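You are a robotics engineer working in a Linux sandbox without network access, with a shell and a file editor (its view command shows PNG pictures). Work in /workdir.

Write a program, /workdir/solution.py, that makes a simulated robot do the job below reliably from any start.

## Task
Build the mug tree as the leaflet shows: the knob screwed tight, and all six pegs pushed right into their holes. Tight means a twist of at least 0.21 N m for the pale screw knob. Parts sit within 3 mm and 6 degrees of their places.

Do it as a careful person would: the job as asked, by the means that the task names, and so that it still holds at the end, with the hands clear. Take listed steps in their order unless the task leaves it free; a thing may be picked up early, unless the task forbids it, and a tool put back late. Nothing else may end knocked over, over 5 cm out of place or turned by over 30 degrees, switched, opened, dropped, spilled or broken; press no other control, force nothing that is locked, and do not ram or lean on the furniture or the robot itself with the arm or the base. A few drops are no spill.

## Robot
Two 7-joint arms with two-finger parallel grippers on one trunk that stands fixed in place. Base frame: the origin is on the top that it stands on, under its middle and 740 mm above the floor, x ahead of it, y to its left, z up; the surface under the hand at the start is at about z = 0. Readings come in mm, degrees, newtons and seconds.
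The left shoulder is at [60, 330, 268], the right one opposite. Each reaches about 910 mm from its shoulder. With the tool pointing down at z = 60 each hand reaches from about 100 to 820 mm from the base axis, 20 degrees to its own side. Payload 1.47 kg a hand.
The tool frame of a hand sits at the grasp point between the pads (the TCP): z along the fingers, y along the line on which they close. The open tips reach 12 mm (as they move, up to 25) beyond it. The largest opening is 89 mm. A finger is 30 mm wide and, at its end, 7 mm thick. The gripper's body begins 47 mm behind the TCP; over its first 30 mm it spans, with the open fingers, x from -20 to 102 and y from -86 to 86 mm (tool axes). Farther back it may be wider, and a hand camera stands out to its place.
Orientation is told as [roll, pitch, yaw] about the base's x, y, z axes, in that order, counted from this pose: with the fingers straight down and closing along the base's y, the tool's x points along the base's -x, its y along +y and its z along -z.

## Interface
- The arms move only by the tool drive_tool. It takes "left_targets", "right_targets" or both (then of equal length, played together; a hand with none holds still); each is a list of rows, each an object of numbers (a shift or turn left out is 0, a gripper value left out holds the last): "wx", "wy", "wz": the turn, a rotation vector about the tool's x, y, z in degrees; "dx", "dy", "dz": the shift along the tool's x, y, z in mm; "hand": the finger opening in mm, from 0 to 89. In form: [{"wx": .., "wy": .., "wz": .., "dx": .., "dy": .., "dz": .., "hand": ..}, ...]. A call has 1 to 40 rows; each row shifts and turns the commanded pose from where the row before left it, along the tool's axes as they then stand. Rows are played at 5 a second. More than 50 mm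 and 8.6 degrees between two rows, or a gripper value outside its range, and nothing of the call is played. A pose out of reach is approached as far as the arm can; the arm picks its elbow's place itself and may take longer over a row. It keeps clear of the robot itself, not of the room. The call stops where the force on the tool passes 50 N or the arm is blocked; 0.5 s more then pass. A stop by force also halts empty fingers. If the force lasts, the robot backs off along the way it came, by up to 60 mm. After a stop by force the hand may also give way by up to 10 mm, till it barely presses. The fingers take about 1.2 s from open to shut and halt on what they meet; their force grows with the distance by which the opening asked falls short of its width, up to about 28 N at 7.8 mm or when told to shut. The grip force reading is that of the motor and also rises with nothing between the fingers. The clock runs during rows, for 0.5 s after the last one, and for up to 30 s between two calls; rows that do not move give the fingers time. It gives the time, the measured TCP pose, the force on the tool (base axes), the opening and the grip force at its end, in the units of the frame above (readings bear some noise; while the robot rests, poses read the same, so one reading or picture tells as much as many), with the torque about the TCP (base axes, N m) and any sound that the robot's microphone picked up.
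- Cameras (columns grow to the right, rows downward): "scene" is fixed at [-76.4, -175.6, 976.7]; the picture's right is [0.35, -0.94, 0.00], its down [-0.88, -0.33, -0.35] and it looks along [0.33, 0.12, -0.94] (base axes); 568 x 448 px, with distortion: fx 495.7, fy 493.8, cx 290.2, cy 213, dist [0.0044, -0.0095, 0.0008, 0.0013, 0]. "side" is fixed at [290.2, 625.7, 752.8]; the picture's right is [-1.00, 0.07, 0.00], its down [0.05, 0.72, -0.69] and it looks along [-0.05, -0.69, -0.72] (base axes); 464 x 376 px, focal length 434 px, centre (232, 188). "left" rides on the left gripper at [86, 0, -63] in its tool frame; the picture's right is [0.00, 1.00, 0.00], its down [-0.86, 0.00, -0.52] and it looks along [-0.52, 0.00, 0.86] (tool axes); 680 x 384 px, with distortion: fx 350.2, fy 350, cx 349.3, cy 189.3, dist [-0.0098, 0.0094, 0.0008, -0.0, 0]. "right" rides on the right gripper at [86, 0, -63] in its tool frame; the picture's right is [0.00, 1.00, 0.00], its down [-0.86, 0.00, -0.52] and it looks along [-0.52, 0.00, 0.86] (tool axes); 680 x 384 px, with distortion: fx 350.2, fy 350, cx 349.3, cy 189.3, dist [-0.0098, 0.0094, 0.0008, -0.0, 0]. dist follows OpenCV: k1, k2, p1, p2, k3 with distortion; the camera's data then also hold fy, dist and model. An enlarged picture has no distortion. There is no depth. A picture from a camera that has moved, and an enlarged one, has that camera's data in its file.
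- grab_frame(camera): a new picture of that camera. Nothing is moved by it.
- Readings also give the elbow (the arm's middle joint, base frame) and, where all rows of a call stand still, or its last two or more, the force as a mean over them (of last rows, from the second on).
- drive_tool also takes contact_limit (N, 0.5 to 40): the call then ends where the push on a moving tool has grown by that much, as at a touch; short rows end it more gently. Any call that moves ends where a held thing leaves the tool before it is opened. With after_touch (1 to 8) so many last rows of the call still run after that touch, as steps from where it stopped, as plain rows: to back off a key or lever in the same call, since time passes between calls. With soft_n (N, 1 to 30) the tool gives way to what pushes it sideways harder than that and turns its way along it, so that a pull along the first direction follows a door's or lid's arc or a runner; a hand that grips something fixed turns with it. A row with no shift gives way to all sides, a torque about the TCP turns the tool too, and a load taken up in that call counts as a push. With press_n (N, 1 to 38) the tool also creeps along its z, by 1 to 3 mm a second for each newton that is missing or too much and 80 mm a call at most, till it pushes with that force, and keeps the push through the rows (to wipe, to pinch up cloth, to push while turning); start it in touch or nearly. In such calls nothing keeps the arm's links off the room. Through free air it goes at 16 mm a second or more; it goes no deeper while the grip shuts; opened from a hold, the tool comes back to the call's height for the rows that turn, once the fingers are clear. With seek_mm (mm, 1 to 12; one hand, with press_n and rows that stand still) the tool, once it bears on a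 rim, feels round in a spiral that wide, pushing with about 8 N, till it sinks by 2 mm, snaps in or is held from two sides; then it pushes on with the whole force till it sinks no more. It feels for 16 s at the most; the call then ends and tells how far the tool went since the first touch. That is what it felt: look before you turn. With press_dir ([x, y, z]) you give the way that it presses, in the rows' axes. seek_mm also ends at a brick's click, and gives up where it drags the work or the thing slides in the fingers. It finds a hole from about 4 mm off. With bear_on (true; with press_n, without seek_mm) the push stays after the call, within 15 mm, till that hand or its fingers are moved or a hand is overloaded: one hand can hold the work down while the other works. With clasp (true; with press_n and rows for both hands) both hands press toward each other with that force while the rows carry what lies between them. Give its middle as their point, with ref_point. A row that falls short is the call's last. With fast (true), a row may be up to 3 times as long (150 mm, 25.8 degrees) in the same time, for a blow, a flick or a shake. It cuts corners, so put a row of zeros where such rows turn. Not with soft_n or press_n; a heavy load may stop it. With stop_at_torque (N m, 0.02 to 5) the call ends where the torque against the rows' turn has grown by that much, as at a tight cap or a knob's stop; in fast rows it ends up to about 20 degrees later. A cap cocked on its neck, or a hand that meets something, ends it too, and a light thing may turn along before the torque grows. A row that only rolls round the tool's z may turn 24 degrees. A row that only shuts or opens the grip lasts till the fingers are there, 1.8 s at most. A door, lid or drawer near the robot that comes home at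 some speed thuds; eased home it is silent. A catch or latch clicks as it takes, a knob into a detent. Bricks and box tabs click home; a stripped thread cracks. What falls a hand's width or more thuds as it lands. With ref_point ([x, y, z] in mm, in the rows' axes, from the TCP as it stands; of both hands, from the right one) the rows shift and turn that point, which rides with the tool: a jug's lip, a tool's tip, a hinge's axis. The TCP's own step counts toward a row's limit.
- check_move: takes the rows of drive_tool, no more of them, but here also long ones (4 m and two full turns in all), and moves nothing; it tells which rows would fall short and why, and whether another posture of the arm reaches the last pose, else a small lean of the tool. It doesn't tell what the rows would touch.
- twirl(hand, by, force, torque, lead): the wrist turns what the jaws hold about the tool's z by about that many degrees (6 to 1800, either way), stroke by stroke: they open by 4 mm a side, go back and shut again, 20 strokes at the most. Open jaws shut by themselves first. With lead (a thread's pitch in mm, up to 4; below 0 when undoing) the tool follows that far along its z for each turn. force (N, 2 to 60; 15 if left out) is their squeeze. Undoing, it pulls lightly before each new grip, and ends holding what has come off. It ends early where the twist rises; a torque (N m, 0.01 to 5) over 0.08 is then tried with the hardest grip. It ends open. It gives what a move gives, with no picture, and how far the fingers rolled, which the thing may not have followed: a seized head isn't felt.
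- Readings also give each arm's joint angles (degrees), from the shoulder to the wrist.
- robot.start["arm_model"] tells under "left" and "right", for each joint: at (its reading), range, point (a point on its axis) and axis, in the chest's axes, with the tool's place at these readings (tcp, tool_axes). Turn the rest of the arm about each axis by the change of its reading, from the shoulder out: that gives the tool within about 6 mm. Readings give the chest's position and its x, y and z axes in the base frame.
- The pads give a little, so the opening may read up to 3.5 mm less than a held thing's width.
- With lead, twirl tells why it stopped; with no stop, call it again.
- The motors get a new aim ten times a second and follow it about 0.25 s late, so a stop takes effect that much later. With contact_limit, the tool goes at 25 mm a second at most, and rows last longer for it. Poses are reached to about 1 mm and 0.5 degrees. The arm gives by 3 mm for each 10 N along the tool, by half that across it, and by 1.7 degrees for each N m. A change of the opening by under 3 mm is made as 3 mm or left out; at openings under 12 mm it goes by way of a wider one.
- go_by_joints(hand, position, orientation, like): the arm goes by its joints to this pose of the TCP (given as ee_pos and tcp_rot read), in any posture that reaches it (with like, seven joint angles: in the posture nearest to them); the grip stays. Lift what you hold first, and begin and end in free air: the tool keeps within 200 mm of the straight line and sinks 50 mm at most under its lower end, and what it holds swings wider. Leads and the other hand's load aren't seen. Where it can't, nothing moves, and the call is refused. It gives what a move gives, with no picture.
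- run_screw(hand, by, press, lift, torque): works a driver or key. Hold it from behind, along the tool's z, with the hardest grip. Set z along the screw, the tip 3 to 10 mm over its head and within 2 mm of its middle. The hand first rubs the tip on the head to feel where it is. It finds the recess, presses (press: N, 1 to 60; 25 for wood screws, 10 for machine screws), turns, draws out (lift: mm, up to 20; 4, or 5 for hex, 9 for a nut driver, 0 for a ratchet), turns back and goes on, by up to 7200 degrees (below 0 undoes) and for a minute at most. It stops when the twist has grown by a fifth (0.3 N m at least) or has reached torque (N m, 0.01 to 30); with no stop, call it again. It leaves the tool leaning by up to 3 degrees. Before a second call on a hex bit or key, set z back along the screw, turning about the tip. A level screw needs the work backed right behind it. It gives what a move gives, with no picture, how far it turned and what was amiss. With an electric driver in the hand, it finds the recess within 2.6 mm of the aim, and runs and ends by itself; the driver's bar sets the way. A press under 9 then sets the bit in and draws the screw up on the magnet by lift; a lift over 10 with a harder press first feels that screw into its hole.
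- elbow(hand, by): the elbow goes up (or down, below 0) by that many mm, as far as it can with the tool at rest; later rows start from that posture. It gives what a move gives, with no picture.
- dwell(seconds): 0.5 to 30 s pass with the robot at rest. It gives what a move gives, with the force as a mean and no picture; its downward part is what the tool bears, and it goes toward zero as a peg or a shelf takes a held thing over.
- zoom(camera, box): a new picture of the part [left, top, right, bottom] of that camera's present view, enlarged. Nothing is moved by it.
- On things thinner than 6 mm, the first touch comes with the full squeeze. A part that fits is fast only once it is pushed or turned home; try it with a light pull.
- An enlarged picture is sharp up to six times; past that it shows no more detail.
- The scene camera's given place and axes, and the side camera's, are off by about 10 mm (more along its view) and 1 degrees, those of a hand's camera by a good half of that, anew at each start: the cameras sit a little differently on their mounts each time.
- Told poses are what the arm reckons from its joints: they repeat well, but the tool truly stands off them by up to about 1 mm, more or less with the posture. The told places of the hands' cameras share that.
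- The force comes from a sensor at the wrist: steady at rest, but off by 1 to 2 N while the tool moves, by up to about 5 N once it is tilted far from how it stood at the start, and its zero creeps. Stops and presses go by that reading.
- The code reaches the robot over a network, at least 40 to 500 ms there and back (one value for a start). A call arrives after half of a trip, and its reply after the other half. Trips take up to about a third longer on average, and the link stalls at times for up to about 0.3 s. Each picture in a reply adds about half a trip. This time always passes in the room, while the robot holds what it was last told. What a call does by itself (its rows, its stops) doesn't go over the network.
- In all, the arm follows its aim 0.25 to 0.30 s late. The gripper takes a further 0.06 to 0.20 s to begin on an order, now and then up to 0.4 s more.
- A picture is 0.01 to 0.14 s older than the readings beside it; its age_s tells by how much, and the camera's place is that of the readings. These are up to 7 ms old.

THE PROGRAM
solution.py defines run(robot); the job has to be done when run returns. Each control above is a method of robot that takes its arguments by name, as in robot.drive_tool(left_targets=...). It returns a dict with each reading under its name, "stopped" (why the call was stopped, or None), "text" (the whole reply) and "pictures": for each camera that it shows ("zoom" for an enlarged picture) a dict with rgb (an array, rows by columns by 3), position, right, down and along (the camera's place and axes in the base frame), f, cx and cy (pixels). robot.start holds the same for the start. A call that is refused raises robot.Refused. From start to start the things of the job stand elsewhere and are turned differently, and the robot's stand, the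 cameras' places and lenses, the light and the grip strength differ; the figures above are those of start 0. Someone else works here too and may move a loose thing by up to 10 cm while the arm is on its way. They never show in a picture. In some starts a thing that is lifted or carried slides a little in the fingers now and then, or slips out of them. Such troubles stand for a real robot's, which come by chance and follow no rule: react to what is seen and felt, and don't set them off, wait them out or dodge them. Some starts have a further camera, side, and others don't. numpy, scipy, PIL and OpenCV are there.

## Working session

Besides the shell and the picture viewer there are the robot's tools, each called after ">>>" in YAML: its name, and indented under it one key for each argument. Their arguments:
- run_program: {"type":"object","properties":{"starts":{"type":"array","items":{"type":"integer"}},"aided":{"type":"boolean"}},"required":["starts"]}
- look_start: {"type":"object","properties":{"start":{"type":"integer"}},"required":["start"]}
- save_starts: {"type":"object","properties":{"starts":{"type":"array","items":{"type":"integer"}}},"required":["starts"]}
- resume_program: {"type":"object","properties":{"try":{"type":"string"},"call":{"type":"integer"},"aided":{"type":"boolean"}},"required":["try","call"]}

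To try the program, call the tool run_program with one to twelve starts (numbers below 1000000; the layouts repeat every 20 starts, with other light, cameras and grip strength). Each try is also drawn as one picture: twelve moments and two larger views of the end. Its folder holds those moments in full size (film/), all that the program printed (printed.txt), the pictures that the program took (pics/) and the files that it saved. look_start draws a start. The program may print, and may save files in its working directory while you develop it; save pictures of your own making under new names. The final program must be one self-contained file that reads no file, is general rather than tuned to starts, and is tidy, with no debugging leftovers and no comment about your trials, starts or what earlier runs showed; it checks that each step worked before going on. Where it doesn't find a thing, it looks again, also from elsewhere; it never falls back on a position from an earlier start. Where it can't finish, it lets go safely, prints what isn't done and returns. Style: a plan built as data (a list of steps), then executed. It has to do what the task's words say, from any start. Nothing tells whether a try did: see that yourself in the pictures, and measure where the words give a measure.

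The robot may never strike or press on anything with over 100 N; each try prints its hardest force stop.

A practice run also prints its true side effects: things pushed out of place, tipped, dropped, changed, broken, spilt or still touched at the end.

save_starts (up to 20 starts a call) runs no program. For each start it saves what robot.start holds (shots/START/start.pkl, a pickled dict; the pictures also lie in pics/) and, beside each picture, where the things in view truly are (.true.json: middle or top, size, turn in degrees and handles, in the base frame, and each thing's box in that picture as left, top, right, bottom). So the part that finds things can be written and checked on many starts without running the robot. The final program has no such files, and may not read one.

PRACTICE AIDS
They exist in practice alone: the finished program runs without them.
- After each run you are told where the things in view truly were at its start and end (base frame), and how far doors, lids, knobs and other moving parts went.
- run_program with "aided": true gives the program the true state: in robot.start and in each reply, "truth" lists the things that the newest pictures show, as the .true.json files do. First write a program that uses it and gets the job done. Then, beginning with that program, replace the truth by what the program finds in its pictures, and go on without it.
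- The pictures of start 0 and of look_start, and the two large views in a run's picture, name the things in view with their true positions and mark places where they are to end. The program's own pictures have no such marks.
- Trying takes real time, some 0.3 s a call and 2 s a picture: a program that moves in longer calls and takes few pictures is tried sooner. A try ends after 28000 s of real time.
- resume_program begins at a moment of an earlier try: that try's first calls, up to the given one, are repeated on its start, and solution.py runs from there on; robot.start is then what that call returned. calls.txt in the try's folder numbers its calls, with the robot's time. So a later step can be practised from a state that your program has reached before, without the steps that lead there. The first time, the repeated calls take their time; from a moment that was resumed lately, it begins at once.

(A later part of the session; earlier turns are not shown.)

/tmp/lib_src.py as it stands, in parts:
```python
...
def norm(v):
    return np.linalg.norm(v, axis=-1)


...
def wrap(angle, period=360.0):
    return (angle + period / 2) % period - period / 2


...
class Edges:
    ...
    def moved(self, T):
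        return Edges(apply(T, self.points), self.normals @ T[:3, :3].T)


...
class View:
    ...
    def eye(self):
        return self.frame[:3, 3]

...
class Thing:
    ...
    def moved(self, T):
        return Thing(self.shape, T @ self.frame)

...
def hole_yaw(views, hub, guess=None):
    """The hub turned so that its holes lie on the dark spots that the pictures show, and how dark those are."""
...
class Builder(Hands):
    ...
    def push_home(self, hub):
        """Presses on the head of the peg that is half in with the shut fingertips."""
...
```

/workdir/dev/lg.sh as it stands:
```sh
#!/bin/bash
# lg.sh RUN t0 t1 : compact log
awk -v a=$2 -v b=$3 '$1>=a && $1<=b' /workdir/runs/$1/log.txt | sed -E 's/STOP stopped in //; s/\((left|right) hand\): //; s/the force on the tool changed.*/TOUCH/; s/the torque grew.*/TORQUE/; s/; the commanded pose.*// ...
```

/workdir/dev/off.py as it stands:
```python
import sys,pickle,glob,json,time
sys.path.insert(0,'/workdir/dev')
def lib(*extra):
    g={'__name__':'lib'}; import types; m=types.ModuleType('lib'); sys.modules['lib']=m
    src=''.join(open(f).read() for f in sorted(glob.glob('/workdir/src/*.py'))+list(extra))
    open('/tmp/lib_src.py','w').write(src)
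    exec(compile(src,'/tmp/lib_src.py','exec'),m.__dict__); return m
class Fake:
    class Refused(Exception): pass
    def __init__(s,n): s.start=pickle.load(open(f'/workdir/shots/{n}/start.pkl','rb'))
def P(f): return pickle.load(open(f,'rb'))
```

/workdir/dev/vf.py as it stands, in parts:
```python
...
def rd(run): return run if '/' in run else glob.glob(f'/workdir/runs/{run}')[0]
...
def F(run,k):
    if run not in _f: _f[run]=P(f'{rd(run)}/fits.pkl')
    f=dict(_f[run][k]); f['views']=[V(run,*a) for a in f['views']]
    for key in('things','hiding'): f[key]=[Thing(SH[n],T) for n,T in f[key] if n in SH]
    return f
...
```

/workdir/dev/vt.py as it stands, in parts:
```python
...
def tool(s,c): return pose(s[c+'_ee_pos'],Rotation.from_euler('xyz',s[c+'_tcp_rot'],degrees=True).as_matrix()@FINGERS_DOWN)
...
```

View /workdir/dev/m.png

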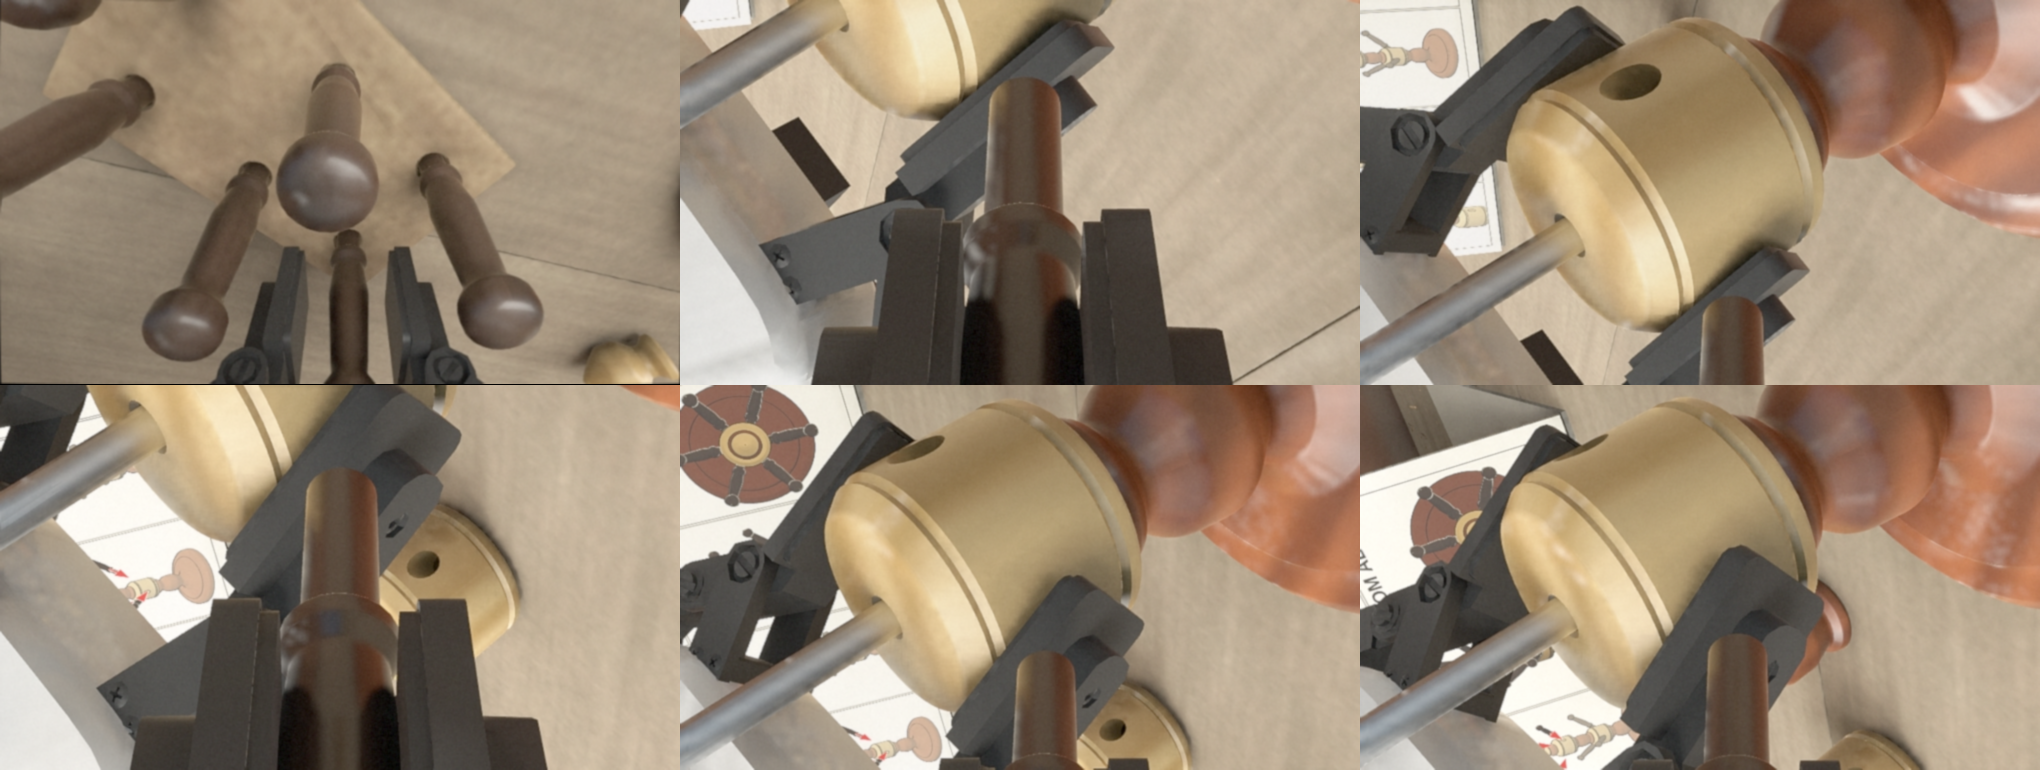

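```bash
cd /workdir && grep STOCK runs/019_start5/log.txt | cut -c1-400; cat > /tmp/t23.py <<'EOF'
# hole_yaw over the full range in every recorded close view that shows a hub
import sys; sys.path.insert(0,'/workdir/dev')
from vf import *
import re
np.set_printoptions(precision=1,sign=' ')
for run in sys.argv[1:]:
    log=open(f'{rd(run)}/log.txt').read(); fits=P(f'{rd(run)}/fits.pkl'); done=set(); print('==',run)
    for m in re.finditer(r'fit#(\d+) (\S+) v\[([\d, ]+)\] \[.hub.\]',log):
        k,who=int(m[1]),m[2]
        if 'measure_holes' in who or k>=len(fits): continue
        f=F(run,k); hub=f['things'][0].moved(f['motion'])
        key=f['views'][-1].n
        if key in done or len(done)>int(os.environ.get('M',14)): continue
        done.add(key)
        views=f['views']; intool=norm(views[0].tool[:3,3])<1e-6
        T=P(f'{rd(run)}/v{key:03d}.pkl')['tool'] if intool else np.eye(4)
        tr=[t for t in views[-1].truth if 'hub' in t['name'] and norm(np.array(t['centre'])-hub.moved(T).middle)<15]
        if not tr: continue
        got,score=hole_yaw(views,hub)
        print(k,who.split('>',1)[-1][:34].ljust(34),'prior err %4.0f'%wrap(hub.moved(T).yaw-tr[0]['yaw'],120),'full err %4.0f'%wrap(got.moved(T).yaw-tr[0]['yaw'],120),'score %.2f'%score)
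EOF
M=9 python3 /tmp/t23.py 019_start5 017_start1 017_start2 017_start3 017_start12 016_start1
```

```text
  32.4 STOCK foot [ 290.3   52.9] [('peg', 322, -189, 56, 0), ('peg', 301, -232, 56, 0), ('peg', 343, -147, 56, 0), ('peg', 365, -211, 56, 0), ('peg', 344, -254, 56, 0), ('peg', 387, -168, 56, 0), ('spacer', 386, 191, 26, 0), ('hub', 353, 276, 25, 22), ('collar', 210, 412, 10, 0), ('knob', 451, 31, 16, -41), ('hub', 439, 332, 25, -34), ('mallet', 646, -492, 122, 0)] leaflet (array([ 545.,  345.]),
== 019_start5
1 confirm>settle                     prior err   44 full err    2 score 0.70
2 confirm>settle                     prior err   44 full err    4 score 0.65
3 thread>measure_load                prior err   44 full err    4 score 1.17
20 sight_hole>measure_hub             prior err   49 full err   -5 score 0.70
33 sight_hole>measure_hub             prior err   26 full err   -4 score 0.65
46 sight_hole>measure_hub             prior err   17 full err   -5 score 0.30
59 sight_hole>measure_hub             prior err   19 full err   -5 score 0.55
72 sight_hole>measure_hub             prior err   18 full err   -4 score 0.62
85 sight_hole>measure_hub             prior err   18 full err   -4 score 0.64
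== 017_start1
1 confirm>settle                     prior err    2 full err   -2 score 0.70
2 confirm>settle                     prior err    2 full err   -4 score 0.70
3 thread>measure_load                prior err    1 full err   -5 score 1.31
9 stack                              prior err   -0 full err   -0 score 0.70
20 confirm>settle                     prior err    0 full err   -2 score 0.70
21 confirm>settle                     prior err    0 full err    4 score 0.69
22 thread>measure_load                prior err    0 full err    4 score 1.15
28 stack                              prior err   -1 full err    3 score 0.68
33 stagger_hubs>measure_hub           prior err    2 full err   -4 score 0.70
37 stagger_hubs>measure_hub           prior err   -1 full err    3 score 0.70
== 017_start2
1 confirm>settle                     prior err    3 full err   -1 score 0.70
2 confirm>settle                     prior err    3 full err    3 score 0.70
3 thread>measure_load                prior err    3 full err    3 score 1.34
9 stack                              prior err   -1 full err   -1 score 0.70
20 confirm>settle                     prior err   -2 full err   -4 score 0.70
21 confirm>settle                     prior err   -2 full err    2 score 0.70
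22 thread>measure_load                prior err   -1 full err    1 score 1.30
28 stack                              prior err   -3 full err    1 score 0.70
33 stagger_hubs>measure_hub           prior err   -1 full err   -3 score 1.38
37 stagger_hubs>measure_hub           prior err   -0 full err   -0 score 0.70
== 017_start3
1 confirm>settle                     prior err   -2 full err   -2 score 0.70
2 confirm>settle                     prior err   -2 full err    2 score 0.69
3 thread>measure_load                prior err   -1 full err   -3 score 0.54
9 stack                              prior err   -0 full err    2 score 0.70
21 confirm>settle                     prior err    2 full err    2 score 0.70
22 confirm>settle                     prior err    2 full err   -2 score 0.61
23 thread>measure_load                prior err    7 full err   -5 score 1.31
29 stack                              prior err   -1 full err   -5 score 0.70
34 stagger_hubs>measure_hub           prior err    0 full err   -4 score 1.20
38 stagger_hubs>measure_hub           prior err   -1 full err   -5 score 0.70
== 017_start12
1 confirm>settle                     prior err    1 full err   -3 score 0.70
2 confirm>settle                     prior err    1 full err   -3 score 0.66
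3 thread>measure_load                prior err   -2 full err   24 score 0.09
9 thread>measure_load                prior err  -22 full err   -4 score 1.24
15 stack                              prior err   -1 full err   -3 score 0.70
26 confirm>settle                     prior err   11 full err   -3 score 0.70
29 confirm>settle                     prior err    7 full err   -3 score 0.70
30 confirm>settle                     prior err    7 full err   -3 score 0.66
31 thread>measure_load                prior err    7 full err   -3 score 1.28
== 016_start1
1 confirm>settle                     prior err    2 full err   -2 score 0.70
2 confirm>settle                     prior err    2 full err    2 score 0.70
3 thread>measure_load                prior err    1 full err    3 score 1.27
7 stack                              prior err   -0 full err    2 score 0.69
16 confirm>settle                     prior err    2 full err    4 score 1.26
17 confirm>settle                     prior err    2 full err    4 score 0.86
18 thread>measure_load                prior err    1 full err   -3 score 0.60
22 stack                              prior err   -2 full err    2 score 1.37
25 stagger_hubs>measure_hub           prior err   -0 full err    4 score 0.68
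27 stagger_hubs>measure_hub           prior err   -1 full err    3 score 1.36
```

```bash
cd /workdir
grep -h '!!!!!' runs/01[3-7]*/log.txt | sed 's/^ *[0-9.]* //' | sort | uniq -c; grep -n '!!!!!\|=====' runs/017_start12/log.txt | cut -c1-120; dev/lg.sh 017_start12 50 110 | grep -v "fit#" | head -60
```

```text
      1 !!!!! Lost the hub is not where it was
      1 !!!!! Lost the left arm was stopped on its way
     10 !!!!! NoWay the left arm finds no way
      1 !!!!! Trouble the hub binds on the rod
     20 !!!!! Trouble the hub does not go down the rod
     13 !!!!! Trouble the knob does not get tight
      6 !!!!! Trouble the left arm finds no way
      7 !!!!! Trouble the peg does not go into its hole
      1 !!!!! Trouble the right arm fell short
     18 !!!!! Trouble the right arm finds no way
1:   0.0 ===== find the parts
20:  27.3 ===== lower hub onto the rod
58:  82.6 !!!!! Trouble the hub binds on the rod
82: 103.3 ===== long spacer onto the rod
114: 148.7 ===== upper hub onto the rod, its holes between the lower ones
123: 157.5 !!!!! Lost the hub is not where it was
206: 240.4 ===== short collar onto the rod
240: 277.4 ===== knob onto its thread
269: 317.9 ===== knob tight
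309: 419.6 !!!!! Trouble the knob does not get tight
359: 500.3 !!!!! Trouble the knob does not get tight
409: 582.4 !!!!! Trouble the knob does not get tight
459: 663.9 !!!!! Trouble the knob does not get tight
509: 742.1 ===== lower peg 1
566: 805.7 ===== lower peg 2
621: 864.7 ===== lower peg 3
676: 922.0 ===== upper peg 1
729: 975.8 ===== upper peg 2
784:1035.1 ===== upper peg 3
839:1092.5 ===== hands clear
 52.1 l thread>go>travel n14 p[160.9 -9. 341.9] F[-1.3 0. -2.7] tw0.01 o57.6 
 52.1 PIC 9 left stack>thread>look
 53.9 l stack>thread n4 p[240. 5.6 341.1] F[-1.2 0. -2.6] tw0.01 o57.6 
 53.9 PIC 10 left stack>thread>look
 55.8 l thread>steer n4 p[203.1 -2.2 339.] F[-0.9 0. -1.9] tw0.01 o57.6 
 56.7 l thread>steer n1 p[203.1 -1.1 328.3] F[-1. -0.1 -2.] tw0.01 o57.6 
 57.6 l thread>steer n1 p[202.8 -1.5 321.1] F[-0.9 -0.6 -1.7] tw0.01 o57.6 
 59.4 l thread>sink n5 c8 p[202.8 -1.9 306.5] F[-1. -0.6 -2.] tw0.01 o57.6 
 67.2 l thread>sink n20 c8 p[203.1 -1.9 140.8] F[-1.1 0.4 -0.6] tw0.04 o57.6 row 20 TOUCH
 68.3 l thread>sink n2 c8 p[203.1 -2. 140.7] F[-1. 0. -0.6] tw0.02 o57.2 row 2 TOUCH
 69.3 l stack>thread n1 p[202.8 -0.7 141.4] F[-1.1 -1. 0.4] tw0.13 o57.2 
 70.4 l thread>sink n2 c8 p[203.1 -1.8 140.8] F[-1. -1.7 -1.1] tw0.07 o57.2 row 2 TOUCH
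 71.3 l stack>thread n1 p[203.3 -2.2 140.9] F[-1.4 2.7 0.] tw-0.07 o57.2 
 72.5 l thread>sink n2 c8 p[203.4 -2.3 140.6] F[-0.9 -0.2 -1.7] tw0.00 o57.6 row 2 TOUCH
 73.8 l stack>thread n3 p[202.9 1.6 142.3] F[-1.2 0.4 2.5] tw0.22 o57.2 
 75.0 l thread>sink n2 c8 p[203. 0.3 141.6] F[-0.3 -1.2 -0.7] tw0.04 o57.2 row 2 TOUCH
 76.3 l stack>thread n3 p[204.4 -3. 141.8] F[-1.1 1.5 0.3] tw-0.31 o57.6 
 77.5 l thread>sink n2 c8 p[205. -3.2 139.9] F[0.8 0.9 -2.7] tw-0.01 o58.0 row 2 TOUCH
 82.6 l stack>thread n22 p[204.1 -4.7 341.9] F[-1.1 -0.2 -2.3] tw0.02 o57.6 
 82.6 !!!!! Trouble the hub binds on the rod
 84.5 l thread>go>travel n4 p[167. -23.3 342.3] F[-0.8 -0.1 -2.1] tw0.01 o57.6 
 84.5 PIC 11 left stack>thread>look
 86.3 l stack>thread n4 p[237.3 17. 342.7] F[-1. -0.2 -2.1] tw0.00 o57.6 
 86.3 PIC 12 left stack>thread>look
 88.5 l thread>steer n5 p[200.9 -3.2 342.] F[-1.4 0. -2.8] tw0.02 o57.6 
 89.4 l thread>steer n1 p[202.5 -2.2 332.] F[-1.4 0. -2.7] tw0.01 o57.6 
 90.4 l thread>steer n1 p[201.6 -3.1 324.5] F[-1.4 -0.2 -2.6] tw0.01 o57.6 
 92.1 l thread>sink n5 c8 p[201.8 -2.6 310.9] F[-1.5 0. -2.7] tw-0.00 o57.6 
 100.1 l thread>sink n20 c8 p[202. -2.3 139.3] F[-1.3 0. -1.7] tw0.02 o57.6 row 20 TOUCH
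 101.4 l stack>release>set_fingers n1 p[202. -2.3 139.2] F[-1.4 0. -2.] tw0.02 o82.1 
 103.3 l stack n6 p[214.2 -106.1 163.7] F[-1.4 0. -2.1] tw0.01 o82.1 
 103.3 PIC 13 left stack>look
 103.3 ===== long spacer onto the rod
 109.0 l go>park>travel n17 p[319.4 429.9 411.8] F[0. -0.2 -0.2] tw-0.01 o82.1 
```

```bash
cd /workdir && grep -n '=====' runs/017_start2/log.txt | cut -c1-80; J=1 W=210 dev/lg.sh 017_start2 195 345 | grep -v "fit#\|PIC" | cut -c1-200 | head -90
```

```text
1:   0.0 ===== find the parts
20:  35.8 ===== lower hub onto the rod
56:  88.5 ===== long spacer onto the rod
84: 133.9 ===== upper hub onto the rod, its holes between the lower ones
130: 184.8 ===== short collar onto the rod
164: 235.2 ===== knob onto its thread
193: 289.0 ===== knob tight
327: 592.5 ===== lower peg 1
384: 670.2 ===== lower peg 2
439: 742.6 ===== lower peg 3
496: 820.4 ===== upper peg 1
587: 931.1 ===== upper peg 2
642:1003.7 ===== upper peg 3
699:1079.7 ===== hands clear
 197.3 r take>steer n3 c5 p[426.2 66.8 36.1] F[0. -0.1 -0.1] tw0.01 o60.2 J[65 30 -19 111 14 41 68] 
 198.9 r take>steer n3 c5 p[426.3 67.6 25.9] F[0.1 -0.1 0.] tw0.01 o60.2 J[64 32 -18 112 16 39 67] 
 202.0 r fetch>take>set_fingers n1 p[426.3 67.6 26.] F[0.1 0. 0.1] tw0.01 o35.8 J[64 32 -18 112 16 39 67] 
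 204.0 r fetch>take n5 p[425.8 67.3 56.1] F[0.1 0. -0.3] tw-0.00 o35.8 J[65 28 -19 112 14 42 68] 
 205.7 r fetch>take n3 p[426.1 67. 115.7] F[0.1 -0.1 -0.3] tw0.00 o35.8 J[66 22 -21 110 10 50 70] 
 209.9 r thread>go>travel n12 p[193. -6.4 332.1] F[0.2 -0.2 -0.3] tw0.01 o35.8 J[81 -26 -11 124 -4 81 42] 
 212.5 r stack>thread n4 p[152.7 63.2 332.4] F[0.5 0.1 -0.1] tw-0.00 o35.8 J[83 -15 -6 115 -1 80 48] 
 215.1 r thread>steer n3 p[174.5 26.9 327.7] F[0.1 0.2 -0.5] tw-0.01 o35.8 J[84 -21 -10 121 -3 80 45] 
 216.4 r thread>steer n1 p[173.9 27.6 317.3] F[0. -0.1 -0.1] tw0.01 o35.8 J[84 -20 -10 122 -3 78 45] 
 217.6 r thread>steer n1 p[173.7 28.1 310.2] F[0.2 0. 0.] tw0.01 o35.8 J[84 -20 -10 124 -3 77 45] 
 219.6 r thread>sink n5 c8 p[174.8 28.2 304.9] F[0.5 -1. 0.2] tw0.00 o35.8 J[83 -20 -9 124 -3 76 45] row 5 TOUCH
 220.9 r stack>thread n1 p[173.6 27.3 312.8] F[0.2 0. -0.3] tw-0.00 o35.8 J[83 -21 -9 123 -3 77 45] 
 222.1 r thread>steer n1 p[172.3 27.4 310.5] F[0.3 0.2 -0.1] tw0.01 o35.8 J[83 -21 -9 124 -3 76 45] 
 224.3 r thread>sink n5 c8 p[174.5 27.1 304.9] F[2. 0.5 0.8] tw0.00 o35.8 J[82 -21 -9 125 -3 75 45] row 5 TOUCH
 225.5 r stack>thread n1 p[172.4 27.8 312.6] F[0.2 -0.2 -0.3] tw0.00 o35.8 J[82 -21 -8 124 -3 77 45] 
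 226.7 r thread>steer n1 p[175.8 27.3 310.6] F[0.2 -0.2 -0.1] tw0.00 o35.8 J[82 -20 -9 124 -3 76 45] 
 228.7 r thread>sink n5 c8 p[175.4 27.6 295.7] F[0. -0.1 0.2] tw-0.00 o35.8 J[82 -20 -9 126 -3 74 45] 
 231.1 r thread>sink n3 c8 p[175.2 27.9 275.7] F[0.3 -0.3 0.8] tw0.01 o35.8 J[82 -20 -8 129 -3 71 44] row 3 TOUCH
 233.0 r stack>release>set_fingers n1 p[175.2 27.9 275.7] F[0.3 -0.3 0.4] tw0.01 o60.2 J[82 -20 -8 129 -3 71 44] 
 235.2 r stack n6 p[175.8 27.1 365.9] F[0.3 -0.1 0.] tw0.01 o60.2 J[80 -20 -7 114 -2 86 44] 
 235.2 ===== knob onto its thread
 242.4 r take>go>travel n11 p[453.7 -7.1 127.9] F[0.3 -0.1 0.2] tw-0.01 o54.7 J[66 16 -28 116 10 50 -43] 
 244.9 r take>steer n3 p[452.6 -7. 97.2] F[0.1 -0.3 0.2] tw0.01 o54.7 J[64 19 -26 118 12 46 -44] 
 248.0 r take>steer n3 c5 p[453.4 -7.4 45.] F[0.4 0. 0.5] tw-0.00 o54.7 J[62 25 -24 119 15 38 -46] 
 249.5 r take>steer n2 c5 p[452.6 -6.3 35.5] F[0.5 0.1 -0.6] tw0.02 o54.7 J[62 26 -23 119 16 37 -47] 
 252.9 r fetch>take>set_fingers n1 p[452.7 -6.5 35.7] F[0.3 -0.3 0.4] tw0.01 o30.7 J[62 26 -23 119 16 37 -47] 
 254.9 r fetch>take n5 p[452.5 -6.3 65.8] F[0.3 -0.1 -0.1] tw-0.01 o30.7 J[63 22 -24 119 14 41 -45] 
 256.6 r fetch>take n3 p[453. -6.8 126.] F[0.2 -0.5 -0.2] tw0.01 o30.7 J[66 16 -28 117 10 50 -42] 
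 262.7 r thread>go>travel n21 p[152.9 61.1 341.4] F[0.2 -0.2 0.] tw-0.01 o30.7 J[89 -15 -11 114 -2 81 -136] 
 265.4 r start_knob>thread n4 p[198.6 -4.7 340.9] F[0.1 -0.2 -0.1] tw0.00 o30.7 J[87 -25 -16 122 -6 83 -141] 
 267.9 r thread>steer n3 p[175.7 28.5 339.3] F[0.1 -0.3 -0.1] tw0.01 o30.7 J[88 -21 -13 119 -5 81 -138] 
 269.2 r thread>steer n1 p[175.8 27.2 327.] F[0.2 -0.1 -0.3] tw0.01 o30.7 J[88 -21 -13 121 -5 79 -138] 
 270.4 r thread>steer n1 p[175.7 28.3 320.6] F[0.2 -0.2 0.1] tw0.00 o30.7 J[88 -20 -14 121 -4 79 -139] 
 272.2 r thread>sink n4 c8 p[175.7 28.5 312.6] F[0.1 -0.9 2.9] tw-0.00 o30.7 J[88 -20 -14 123 -5 77 -139] 
 280.9 r start_knob n38 p[176.2 28.3 311.5] F[-0.8 -1.7 4.6] tw0.04 o30.7 J[42 -22 25 123 9 77 144] 
 282.5 r start_knob n3 p[175.9 27.8 311.5] F[0.8 -0.2 -6.6] tw-0.01 o30.7 J[42 -22 25 123 9 78 145] 
 284.1 r start_knob>rest n3 p[175.9 28.3 312.] F[0.4 -0.3 -7.7] tw0.01 o30.7 J[42 -22 25 123 9 78 145] 
 285.6 r start_knob n2 p[176. 28.6 311.6] F[-0.6 -1. -1.5] tw-0.01 o30.7 J[42 -22 25 123 9 78 145] 
 287.3 r start_knob>rest n3 p[176. 28.5 311.6] F[-0.5 0. -0.1] tw-0.01 o30.7 J[42 -22 25 123 9 77 145] 
 289.0 r start_knob>release>set_fingers n1 p[176. 28.5 311.6] F[0.3 -0.2 0.2] tw-0.00 o55.0 J[42 -22 25 123 9 77 145] 
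 289.0 ===== knob tight
 291.1 r tighten_knob>steer n1 p[176.1 28.5 313.4] F[0.3 0. 0.2] tw0.00 o55.0 J[42 -22 25 122 9 78 144] 
 296.1 l press_foot>go>travel n12 p[261. 117.2 92.3] F[0.8 2.7 -1.4] tw0.00 o60.2 J[45 6 -32 147 50 75 -157] 
 299.9 l press_foot>steer n3 c5 p[222. 75.5 54.9] F[0.9 2.8 -1.3] tw-0.01 o60.2 J[50 10 -25 151 62 68 -161] 
 301.8 l press_foot>steer n5 c4 p[222.3 75.8 45.4] F[1.1 3.3 -0.3] tw0.03 o60.2 J[49 13 -24 150 64 68 -164] row 5 TOUCH
 303.8 l tighten_knob>press_foot>bear_down n2 {'press_n': 20.0, 'press_dir': [-0.83, 0.0, 0.56], 'bear_on': True} p[223. 74.3 44.6] F[-2.3 1.5 23.4] tw0.50 o61.4 J[49 14 -24 150 64 69 -164] 
 308.9 r tighten_knob>roll n14 p[176. 28.6 313.6] F[0.3 -0.1 0.] tw0.00 o44.5 J[87 -20 -12 122 -4 78 -148] 
 313.9 r tighten_knob>roll n15 t0.12 p[175.8 28.9 312.5] F[0.6 -0.8 2.6] tw0.02 o31.4 J[40 -22 27 123 10 78 148] 
 318.4 r tighten_knob>roll n15 p[175.6 28.5 311.8] F[0.2 -0.5 0.1] tw-0.01 o43.5 J[87 -20 -13 123 -4 77 -148] 
 324.2 r tighten_knob>roll n15 t0.12 p[176. 28.5 310.8] F[0.5 -0.3 0.2] tw0.01 o30.7 J[40 -22 26 123 10 78 148] 
 328.6 r tighten_knob>roll n15 p[176.3 28.5 310.5] F[0.3 -0.2 0.1] tw0.01 o43.5 J[88 -20 -13 123 -4 77 -148] 
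 333.3 r tighten_knob>roll n15 t0.12 p[176. 28.9 309.8] F[0.3 -0.6 2.5] tw0.02 o30.1 J[41 -22 26 123 10 77 148] 
 337.7 r tighten_knob>roll n15 p[176. 28.6 309.2] F[0.3 -0.2 0.1] tw-0.01 o44.2 J[87 -20 -12 123 -4 77 -148] 
 343.6 r tighten_knob>roll n15 t0.12 p[175.9 28.6 308.2] F[0.1 -0.6 0.2] tw-0.02 o30.7 J[42 -22 25 123 9 77 148] 
```

```bash
cd /workdir; wc -l src/*.py dev/*.py dev/*.sh; cat src/00_head.py src/10_arm.py
```

```text
   121 src/00_head.py
   290 src/10_arm.py
   449 src/20_vision.py
   209 src/25_find.py
   146 src/30_room.py
   181 src/40_bench.py
   225 src/50_hands.py
   384 src/60_tree.py
    42 src/70_plan.py
    39 dev/ba0.py
    40 dev/base.py
    25 dev/col.py
    27 dev/comp.py
   200 dev/fake.py
    60 dev/fcal.py
    33 dev/fcal2.py
    37 dev/fcal3.py
    41 dev/jcal.py
    36 dev/kin.py
    16 dev/mont.py
    11 dev/off.py
    32 dev/prof.py
    20 dev/reach.py
    21 dev/rect.py
    28 dev/refit.py
    72 dev/spy.py
     9 dev/spy2.py
    13 dev/summ.py
    71 dev/tcal.py
    35 dev/vf.py
    30 dev/vt.py
    21 dev/why.py
    37 dev/x1.py
    41 dev/x2.py
    16 dev/x3.py
    11 dev/x4.py
    42 dev/x5.py
    31 dev/x6.py
    39 dev/x7.py
    83 dev/x8.py
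    78 dev/x9.py
    50 dev/x_common.py
     3 dev/build.sh
     3 dev/fall.sh
     3 dev/lg.sh
  3401 total
"""Builds the mug tree: hub, spacer, hub, collar and knob on the rod, then six pegs.

Lengths are in mm, angles in degrees, poses are 4 x 4 matrices in the base frame.
"""
import contextlib
import copy
import itertools
from dataclasses import dataclass, field
from functools import cached_property

import cv2
import numpy as np
from scipy.spatial.transform import Rotation


class Trouble(Exception):
    """A step did not go as planned."""


class Lost(Trouble):
    """Something is not where it was thought to be."""


class NoWay(Trouble):
    """An arm cannot get to where it is needed."""


# ---------------------------------------------------------------- geometry

UP = np.array([0.0, 0.0, 1.0])
FINGERS_DOWN = np.diag([-1.0, 1.0, -1.0])


def norm(v):
    return np.linalg.norm(v, axis=-1)


def unit(v):
    v = np.asarray(v, float)
    return v / (norm(v)[..., None] + 1e-12)


def wrap(angle, period=360.0):
    return (angle + period / 2) % period - period / 2


def bearing(v):
    return np.degrees(np.arctan2(v[..., 1], v[..., 0]))


def heading(angle, rise=0.0):
    """The unit vector with this bearing and this rise over the horizontal."""
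    a, r = np.radians(angle), np.radians(rise)
    return np.stack([np.cos(a) * np.cos(r), np.sin(a) * np.cos(r), np.sin(r) + 0 * a], -1)


def angle_between(a, b):
    return np.degrees(np.arccos(np.clip(np.sum(unit(a) * unit(b), -1), -1, 1)))


def rotation(vector):
    """Matrices of rotation vectors."""
    vector = np.asarray(vector, float)
    matrices = Rotation.from_rotvec(vector.reshape(-1, 3), degrees=True).as_matrix()
    return matrices.reshape(vector.shape[:-1] + (3, 3))


def rotation_vector(R):
    return Rotation.from_matrix(R.reshape(-1, 3, 3)).as_rotvec(degrees=True).reshape(R.shape[:-2] + (3,))


def swing(a, b):
    """The least rotation that takes direction a to direction b."""
    return rotation(unit(np.cross(a, b) + 1e-9 * across(a)) * angle_between(a, b))


def across(v):
    """A unit vector at right angles to v, level where that is defined."""
    side = np.cross(UP, unit(v))
    return unit(side) if norm(side) > 1e-3 else np.array([0.0, 1.0, 0.0])


def attitude(yaw, lean=0.0):
    """Fingers down, leaning with the camera's side low (lean > 0), then turned by yaw."""
    return rotation(UP * yaw) @ rotation([0.0, -lean, 0.0]) @ FINGERS_DOWN


def pose(position, R=np.eye(3)):
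    T = np.eye(4)
    T[:3, :3], T[:3, 3] = R, position
    return T


def pose_with(point, at, R):
    """The pose of orientation R that has the tool's `point` at `at`."""
    return pose(np.asarray(at, float) - R @ np.asarray(point, float), R)


def apply(T, points):
    return np.asarray(points, float) @ T[:3, :3].T + T[:3, 3]


def shifted(T, shift):
    return pose(T[:3, 3] + shift, T[:3, :3])


def backed(T, distance):
    return shifted(T, -distance * T[:3, 2])


def turned(R, centre):
    """The motion that rotates by R about a point."""
    return pose(centre - R @ centre, R)


def upright(position, yaw=0.0):
    return pose(position, rotation(UP * yaw))


def inverse(T):
    return np.linalg.inv(T)


# ---------------------------------------------------------------- arms

ROW_SHIFT, ROW_TURN, ROWS_A_CALL = 45.0, 8.0, 40
WIDE_OPEN, EMPTY = 89.0, 4.0
TOOL_GIVE = np.array([0.14, 0.14, 0.26])  # mm per N, along the tool's axes
JOINT_STIFFNESS = np.array([2000, 1150, 610, 700, 620, 700, 600]) * 1e3  # N mm per radian
CAMERA_PLACE = np.array([86.0, 0.0, -63.0])
CAMERA_AXES = rotation([0.0, -31.218, 0.0]) @ rotation(UP * 90)


def fingertip_reach(opening):
    """How far the fingertips stand beyond the TCP; they swing on links of 55 mm."""
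    return np.sqrt(55.0 ** 2 - (opening / 2 - 8.93) ** 2) - 31.5


def hand_balls(opening):
    """Balls (x, y, z, radius in the tool frame) that cover a hand."""
    half, tip = opening / 2, fingertip_reach(opening)
    balls = [(86, 0, -63, 24), (52, 0, -78, 14), (0, 0, -68, 21), (0, 0, -140, 44), (0, 0, -185, 48), (0, 0, -245, 58)]
    for s in (-1, 1):
        balls += [(x, s * (half + 3.5), tip - 4, 4.5) for x in (-11, 0, 11)]
        balls += [(x, s * (half + 6), tip - 21, 8) for x in (-7, 7)]
        balls += [(0, s * (half + 12), tip - 40, 15), (0, s * (half + 25), tip - 60, 17),
                  (0, s * 32, -68, 21), (0, s * 18, -103, 37)]
    return np.array(balls, float)


def line(start, goal, count):
    """Poses along the straight way from start to goal, without the start."""
    s = np.arange(1, count + 1)[:, None] / count
    path = np.tile(np.eye(4), (count, 1, 1))
    path[:, :3, 3] = start[:3, 3] + s * (goal[:3, 3] - start[:3, 3])
    path[:, :3, :3] = rotation(s * rotation_vector(goal[:3, :3] @ start[:3, :3].T)) @ start[:3, :3]
    return path


def lengths(start, path):
    """The shift and the turn of each step of a path."""
    before = np.concatenate([start[None], path[:-1]])
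    turn = rotation_vector(path[:, :3, :3] @ before[:, :3, :3].transpose(0, 2, 1))
    return norm(path[:, :3, 3] - before[:, :3, 3]), norm(turn)


def resample(start, path, step=ROW_SHIFT, turn=ROW_TURN):
    """The same way in steps of at most this size, with a gentle start and end."""
    shifts, turns = lengths(start, path)
    run = np.r_[0, np.cumsum(np.maximum(shifts / step, turns / turn) + 1e-9)]
    ease = min(0.3, run[-1] / 2) if run[-1] * np.max(step) > 30 else 0.0
    marks = np.linspace(ease, run[-1] - ease, int(np.ceil(run[-1] - 2 * ease)) + 1)
    marks = np.r_[marks, run[-1]] if ease else marks[1:]
    poses = np.concatenate([start[None], path])
    index = np.clip(np.searchsorted(run, marks) - 1, 0, len(path) - 1)
    s = ((marks - run[index]) / (run[index + 1] - run[index]))[:, None]
    a, b = poses[index], poses[index + 1]
    out = a.copy()
    out[:, :3, 3] += s * (b[:, :3, 3] - a[:, :3, 3])
    out[:, :3, :3] = rotation(s * rotation_vector(b[:, :3, :3] @ a[:, :3, :3].transpose(0, 2, 1))) @ a[:, :3, :3]
    return out


def rows_for(start, path, opening=None):
    """A path as rows of drive_tool."""
    rows = []
    for before, after in zip([start, *path], path):
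        step = inverse(before) @ after
        values = np.r_[step[:3, 3], rotation_vector(step[:3, :3])]
        rows.append({key: round(float(v), 4) for key, v in zip(("dx", "dy", "dz", "wx", "wy", "wz"), values)})
        if opening is not None:
            rows[-1]["hand"] = float(opening)
    return rows


class Linkage:
    """The joints of one arm. Works on many postures at once."""

    def __init__(self, start, side):
        model = start["arm_model"][side]
        chest = pose(start["chest position"], np.array(start["chest axes"]).T)
        self.zero = np.array(model["at"])
        self.low, self.high = np.array(model["range"]).T
        self.points = apply(chest, model["point"])
        self.axes = unit(np.array(model["axis"]) @ chest[:3, :3].T)
        self.tool = chest @ pose(model["tcp"], np.array(model["tool_axes"]).T)
        self.shoulder = self.points[1]
        self.skew = np.cross(np.eye(3), self.axes[:, None])

    def forward(self, joints):
        """The tool's poses, and a point on each joint's axis and its direction."""
        angle = np.radians(joints - self.zero)[..., None, None]
        turns = np.eye(3) + np.sin(angle) * self.skew + (1 - np.cos(angle)) * (self.skew @ self.skew)
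        R, t = np.tile(np.eye(3), (len(joints), 1, 1)), np.zeros((len(joints), 3))
        points, axes = np.empty((2, len(joints), 7, 3))
        for i in range(7):
            points[:, i], axes[:, i] = R @ self.points[i] + t, R @ self.axes[i]
            R = R @ turns[:, i]
            t = points[:, i] - R @ self.points[i]
        T = np.tile(np.eye(4), (len(joints), 1, 1))
        T[:, :3, :3], T[:, :3, 3] = R @ self.tool[:3, :3], R @ self.tool[:3, 3] + t
        return T, points, axes

    def follow(self, joints, paths):
        """The postures along paths, by least joint motion as the robot does it, and how far each falls short."""
        joints = np.broadcast_to(joints, (len(paths), 7)).astype(float)
        postures, short = [], []
        for goal in paths.transpose(1, 0, 2, 3):
            for _ in range(3):
                T, points, axes = self.forward(joints)
                turn = np.radians(rotation_vector(goal[:, :3, :3] @ T[:, :3, :3].transpose(0, 2, 1)))
                error = np.c_[(goal[:, :3, 3] - T[:, :3, 3]) / 300, turn]
                J = np.concatenate([np.cross(axes, T[:, None, :3, 3] - points) / 300, axes], -1)
                step = J @ np.linalg.solve(J.transpose(0, 2, 1) @ J + 1e-4 * np.eye(6), error[..., None])
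                joints = np.clip(joints + np.clip(np.degrees(step[..., 0]), -25, 25), self.low, self.high)
            postures.append(joints)
            short.append(300 * norm(error))
        return np.stack(postures, 1), np.stack(short, 1)

    def balls(self, joints):
        """Balls that cover the wrist, the forearm and (the last four) the upper arm."""
        _, points, axes = self.forward(joints)
        wrist, elbow = points[:, 5], points[:, 3]
        back = axes[:, 4] * np.sign(np.sum(axes[:, 4] * (elbow - wrist), -1))[:, None]
        centres = [wrist + back * d for d in (0, 70, 140, 210, 280)]
        centres += [self.shoulder + (elbow - self.shoulder) * s for s in (1.0, 0.66, 0.33, 0.0)]
        radii = np.broadcast_to([64, 60, 56, 54, 58, 72, 62, 66, 72], (len(joints), 9))
        return np.concatenate([np.stack(centres, 1), radii[..., None]], -1)


class Arm:
    """One arm: its readings, the pose it was last told to take, and its moves.

    `load` is the thing in its fingers, in the tool frame. `duty` tells what keeps it where it is, if anything.
    """

    def __init__(self, rig, side):
        self.rig, self.side = rig, side
        self.linkage = Linkage(rig.robot.start, side)
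        self.aim = self.pose
        self.load = self.duty = None

    def reading(self, name):
        return np.array(self.rig.readings[f"{self.side}_{name}"], float)

    @property
    def pose(self):
        R = Rotation.from_euler("xyz", self.reading("tcp_rot"), degrees=True).as_matrix()
        return pose(self.reading("ee_pos"), R @ FINGERS_DOWN)

    @property
    def joints(self):
        return self.reading("joint angles")

    @property
    def opening(self):
        return float(self.reading("opening"))

    @property
    def force(self):
        return self.reading("contact_force")

    @property
    def twist(self):
        return -float(self.reading("ft_torque") @ self.pose[:3, 2])

    @property
    def carried(self):
        """The load in the base frame."""
        return self.load.moved(self.pose)

    def balls(self):
        """Balls that cover the arm, the hand and its load as they stand."""
        hand = np.concatenate([hand_balls(self.opening)] + ([self.load.balls()] if self.load else []))
        return np.r_[np.c_[apply(self.pose, hand[:, :3]), hand[:, 3]], self.linkage.balls(self.joints[None])[0]]

    def drive(self, rows, **options):
        """Plays rows, and makes sure that the load is still there. Returns the robot's reply."""
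        opening = self.opening
        reply = self.rig.call("drive_tool", **{f"{self.side}_targets": rows}, **options)
        if self.load and self.opening < max(opening - 3, EMPTY):
            self.rig.call("dwell", seconds=1.0)
            if self.opening < EMPTY:
                name, self.load, self.aim = self.load.shape.name, None, self.pose
                raise Lost(f"the {name} slipped out of the fingers")
        return reply

    def follow(self, path, opening=None, pushing=False, **options):
        """Drives along poses. Returns why the robot stopped short, or None.

        A tool that is `pushing` is meant to stand off its aim.
        """
        for first in range(0, len(path), ROWS_A_CALL):
            part = path[first:first + ROWS_A_CALL]
            reply = self.drive(rows_for(self.aim, part, opening), **options)
            on_course = pushing or self.is_at(part[-1])
            self.aim = part[-1] if on_course and not reply["stopped"] else self.pose
            if reply["stopped"]:
                return reply["stopped"]
        return None

    def is_at(self, T, within=4.0):
        shift, turn = lengths(self.pose, T[None])
        return shift[0] < within and turn[0] < within / 2

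    def move(self, goal, step=ROW_SHIFT, **options):
        return self.follow(resample(self.aim, goal[None], step), **options)

    def steer(self, goal, step=ROW_SHIFT, **options):
        """Moves by as much as the measured pose is off the goal, which makes up for friction in the joints."""
        return self.move(goal @ inverse(self.pose) @ self.aim, step, **options)

    def roll(self, angle, opening, step=23.5, lead=0.0, **options):
        """Sets the fingers, then turns about the tool's z, going along it by `lead` for each full turn."""
        parts = np.linspace(0, angle, int(np.ceil(abs(angle) / step)) + 1)
        return self.follow(np.array([self.aim @ upright(UP * lead * a / 360, a) for a in parts]), opening, **options)

    def roll_room(self, way):
        """How far the wrist can still roll that way (+1 or -1)."""
        _, _, axes = self.linkage.forward(self.joints[None])
        return self.linkage.high[6] - 14 - way * np.sign(axes[0, 6] @ self.pose[:3, 2]) * self.joints[6]

    def rest(self, rows=3):
        """Stands still, which gives the force as a mean."""
        self.follow(np.array([self.aim] * rows), pushing=True)
        return self.force

    def set_fingers(self, opening):
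        self.follow(self.aim[None], opening, pushing=True)
        return self.opening

    def release(self, opening):
        self.load = self.duty = None
        self.set_fingers(opening)

    def bear_down(self, force):
        """Presses straight down, and goes on doing so while the other hand works."""
        self.drive([{"dz": 0.0}] * 2, press_n=force, press_dir=(-self.pose[2, :3]).tolist(), bear_on=True)
        self.aim = self.pose

    @property
    def crooked(self):
        """Whether the elbow has wandered far to one side, as it does over many moves."""
        return abs(self.joints[2]) > 50

    def straighten(self):
        """Brings a crooked arm back to a plain posture at the same pose. Needs free air round it."""
        if self.crooked and not self.load:
            plain = np.array([0, -35, 0, 120, 0, 90, self.joints[6]])
            start = self.linkage.forward(plain[None])[0][0]
            like = self.linkage.follow(plain, line(start, self.aim, 12)[None])[0][0, -1]
            with contextlib.suppress(Trouble):
                self.rig.call("go_by_joints", hand=self.side, position=self.reading("ee_pos").tolist(),
                              orientation=self.reading("tcp_rot").tolist(), like=like.tolist())
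            self.aim = self.pose

    def strained(self, T, force):
        """The aim that makes the tool push with this force (base axes) while it stands at T."""
        _, points, axes = self.linkage.forward(self.joints[None])
        levers = np.cross(axes[0], T[:3, 3] - points[0])
        give = levers @ force / JOINT_STIFFNESS
        shift = T[:3, :3] @ (TOOL_GIVE * (force @ T[:3, :3])) + give @ levers
        return pose(T[:3, 3] + shift, rotation(np.degrees(give @ axes[0])) @ T[:3, :3])

    def can_follow(self, path):
        """Asks the robot itself, which knows its own body best."""
        rows = rows_for(self.aim, resample(self.aim, path, 100, 20)[:ROWS_A_CALL])
        try:
            return "would fall short" not in self.rig.robot.check_move(**{f"{self.side}_targets": rows})["text"]
        except self.rig.robot.Refused:
            return True


class Rig:
    """The robot with its newest readings."""

    def __init__(self, robot):
        self.robot = robot
        self.readings = dict(robot.start)
        self.arms = [Arm(self, side) for side in ("left", "right")]

    def call(self, control, **arguments):
        try:
            reply = getattr(self.robot, control)(**arguments)
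        except self.robot.Refused as refusal:
            raise Trouble(f"{control} was refused: {refusal}") from refusal
        self.readings.update(reply)
        return reply

    def other(self, arm):
        return self.arms[arm is self.arms[0]]
```

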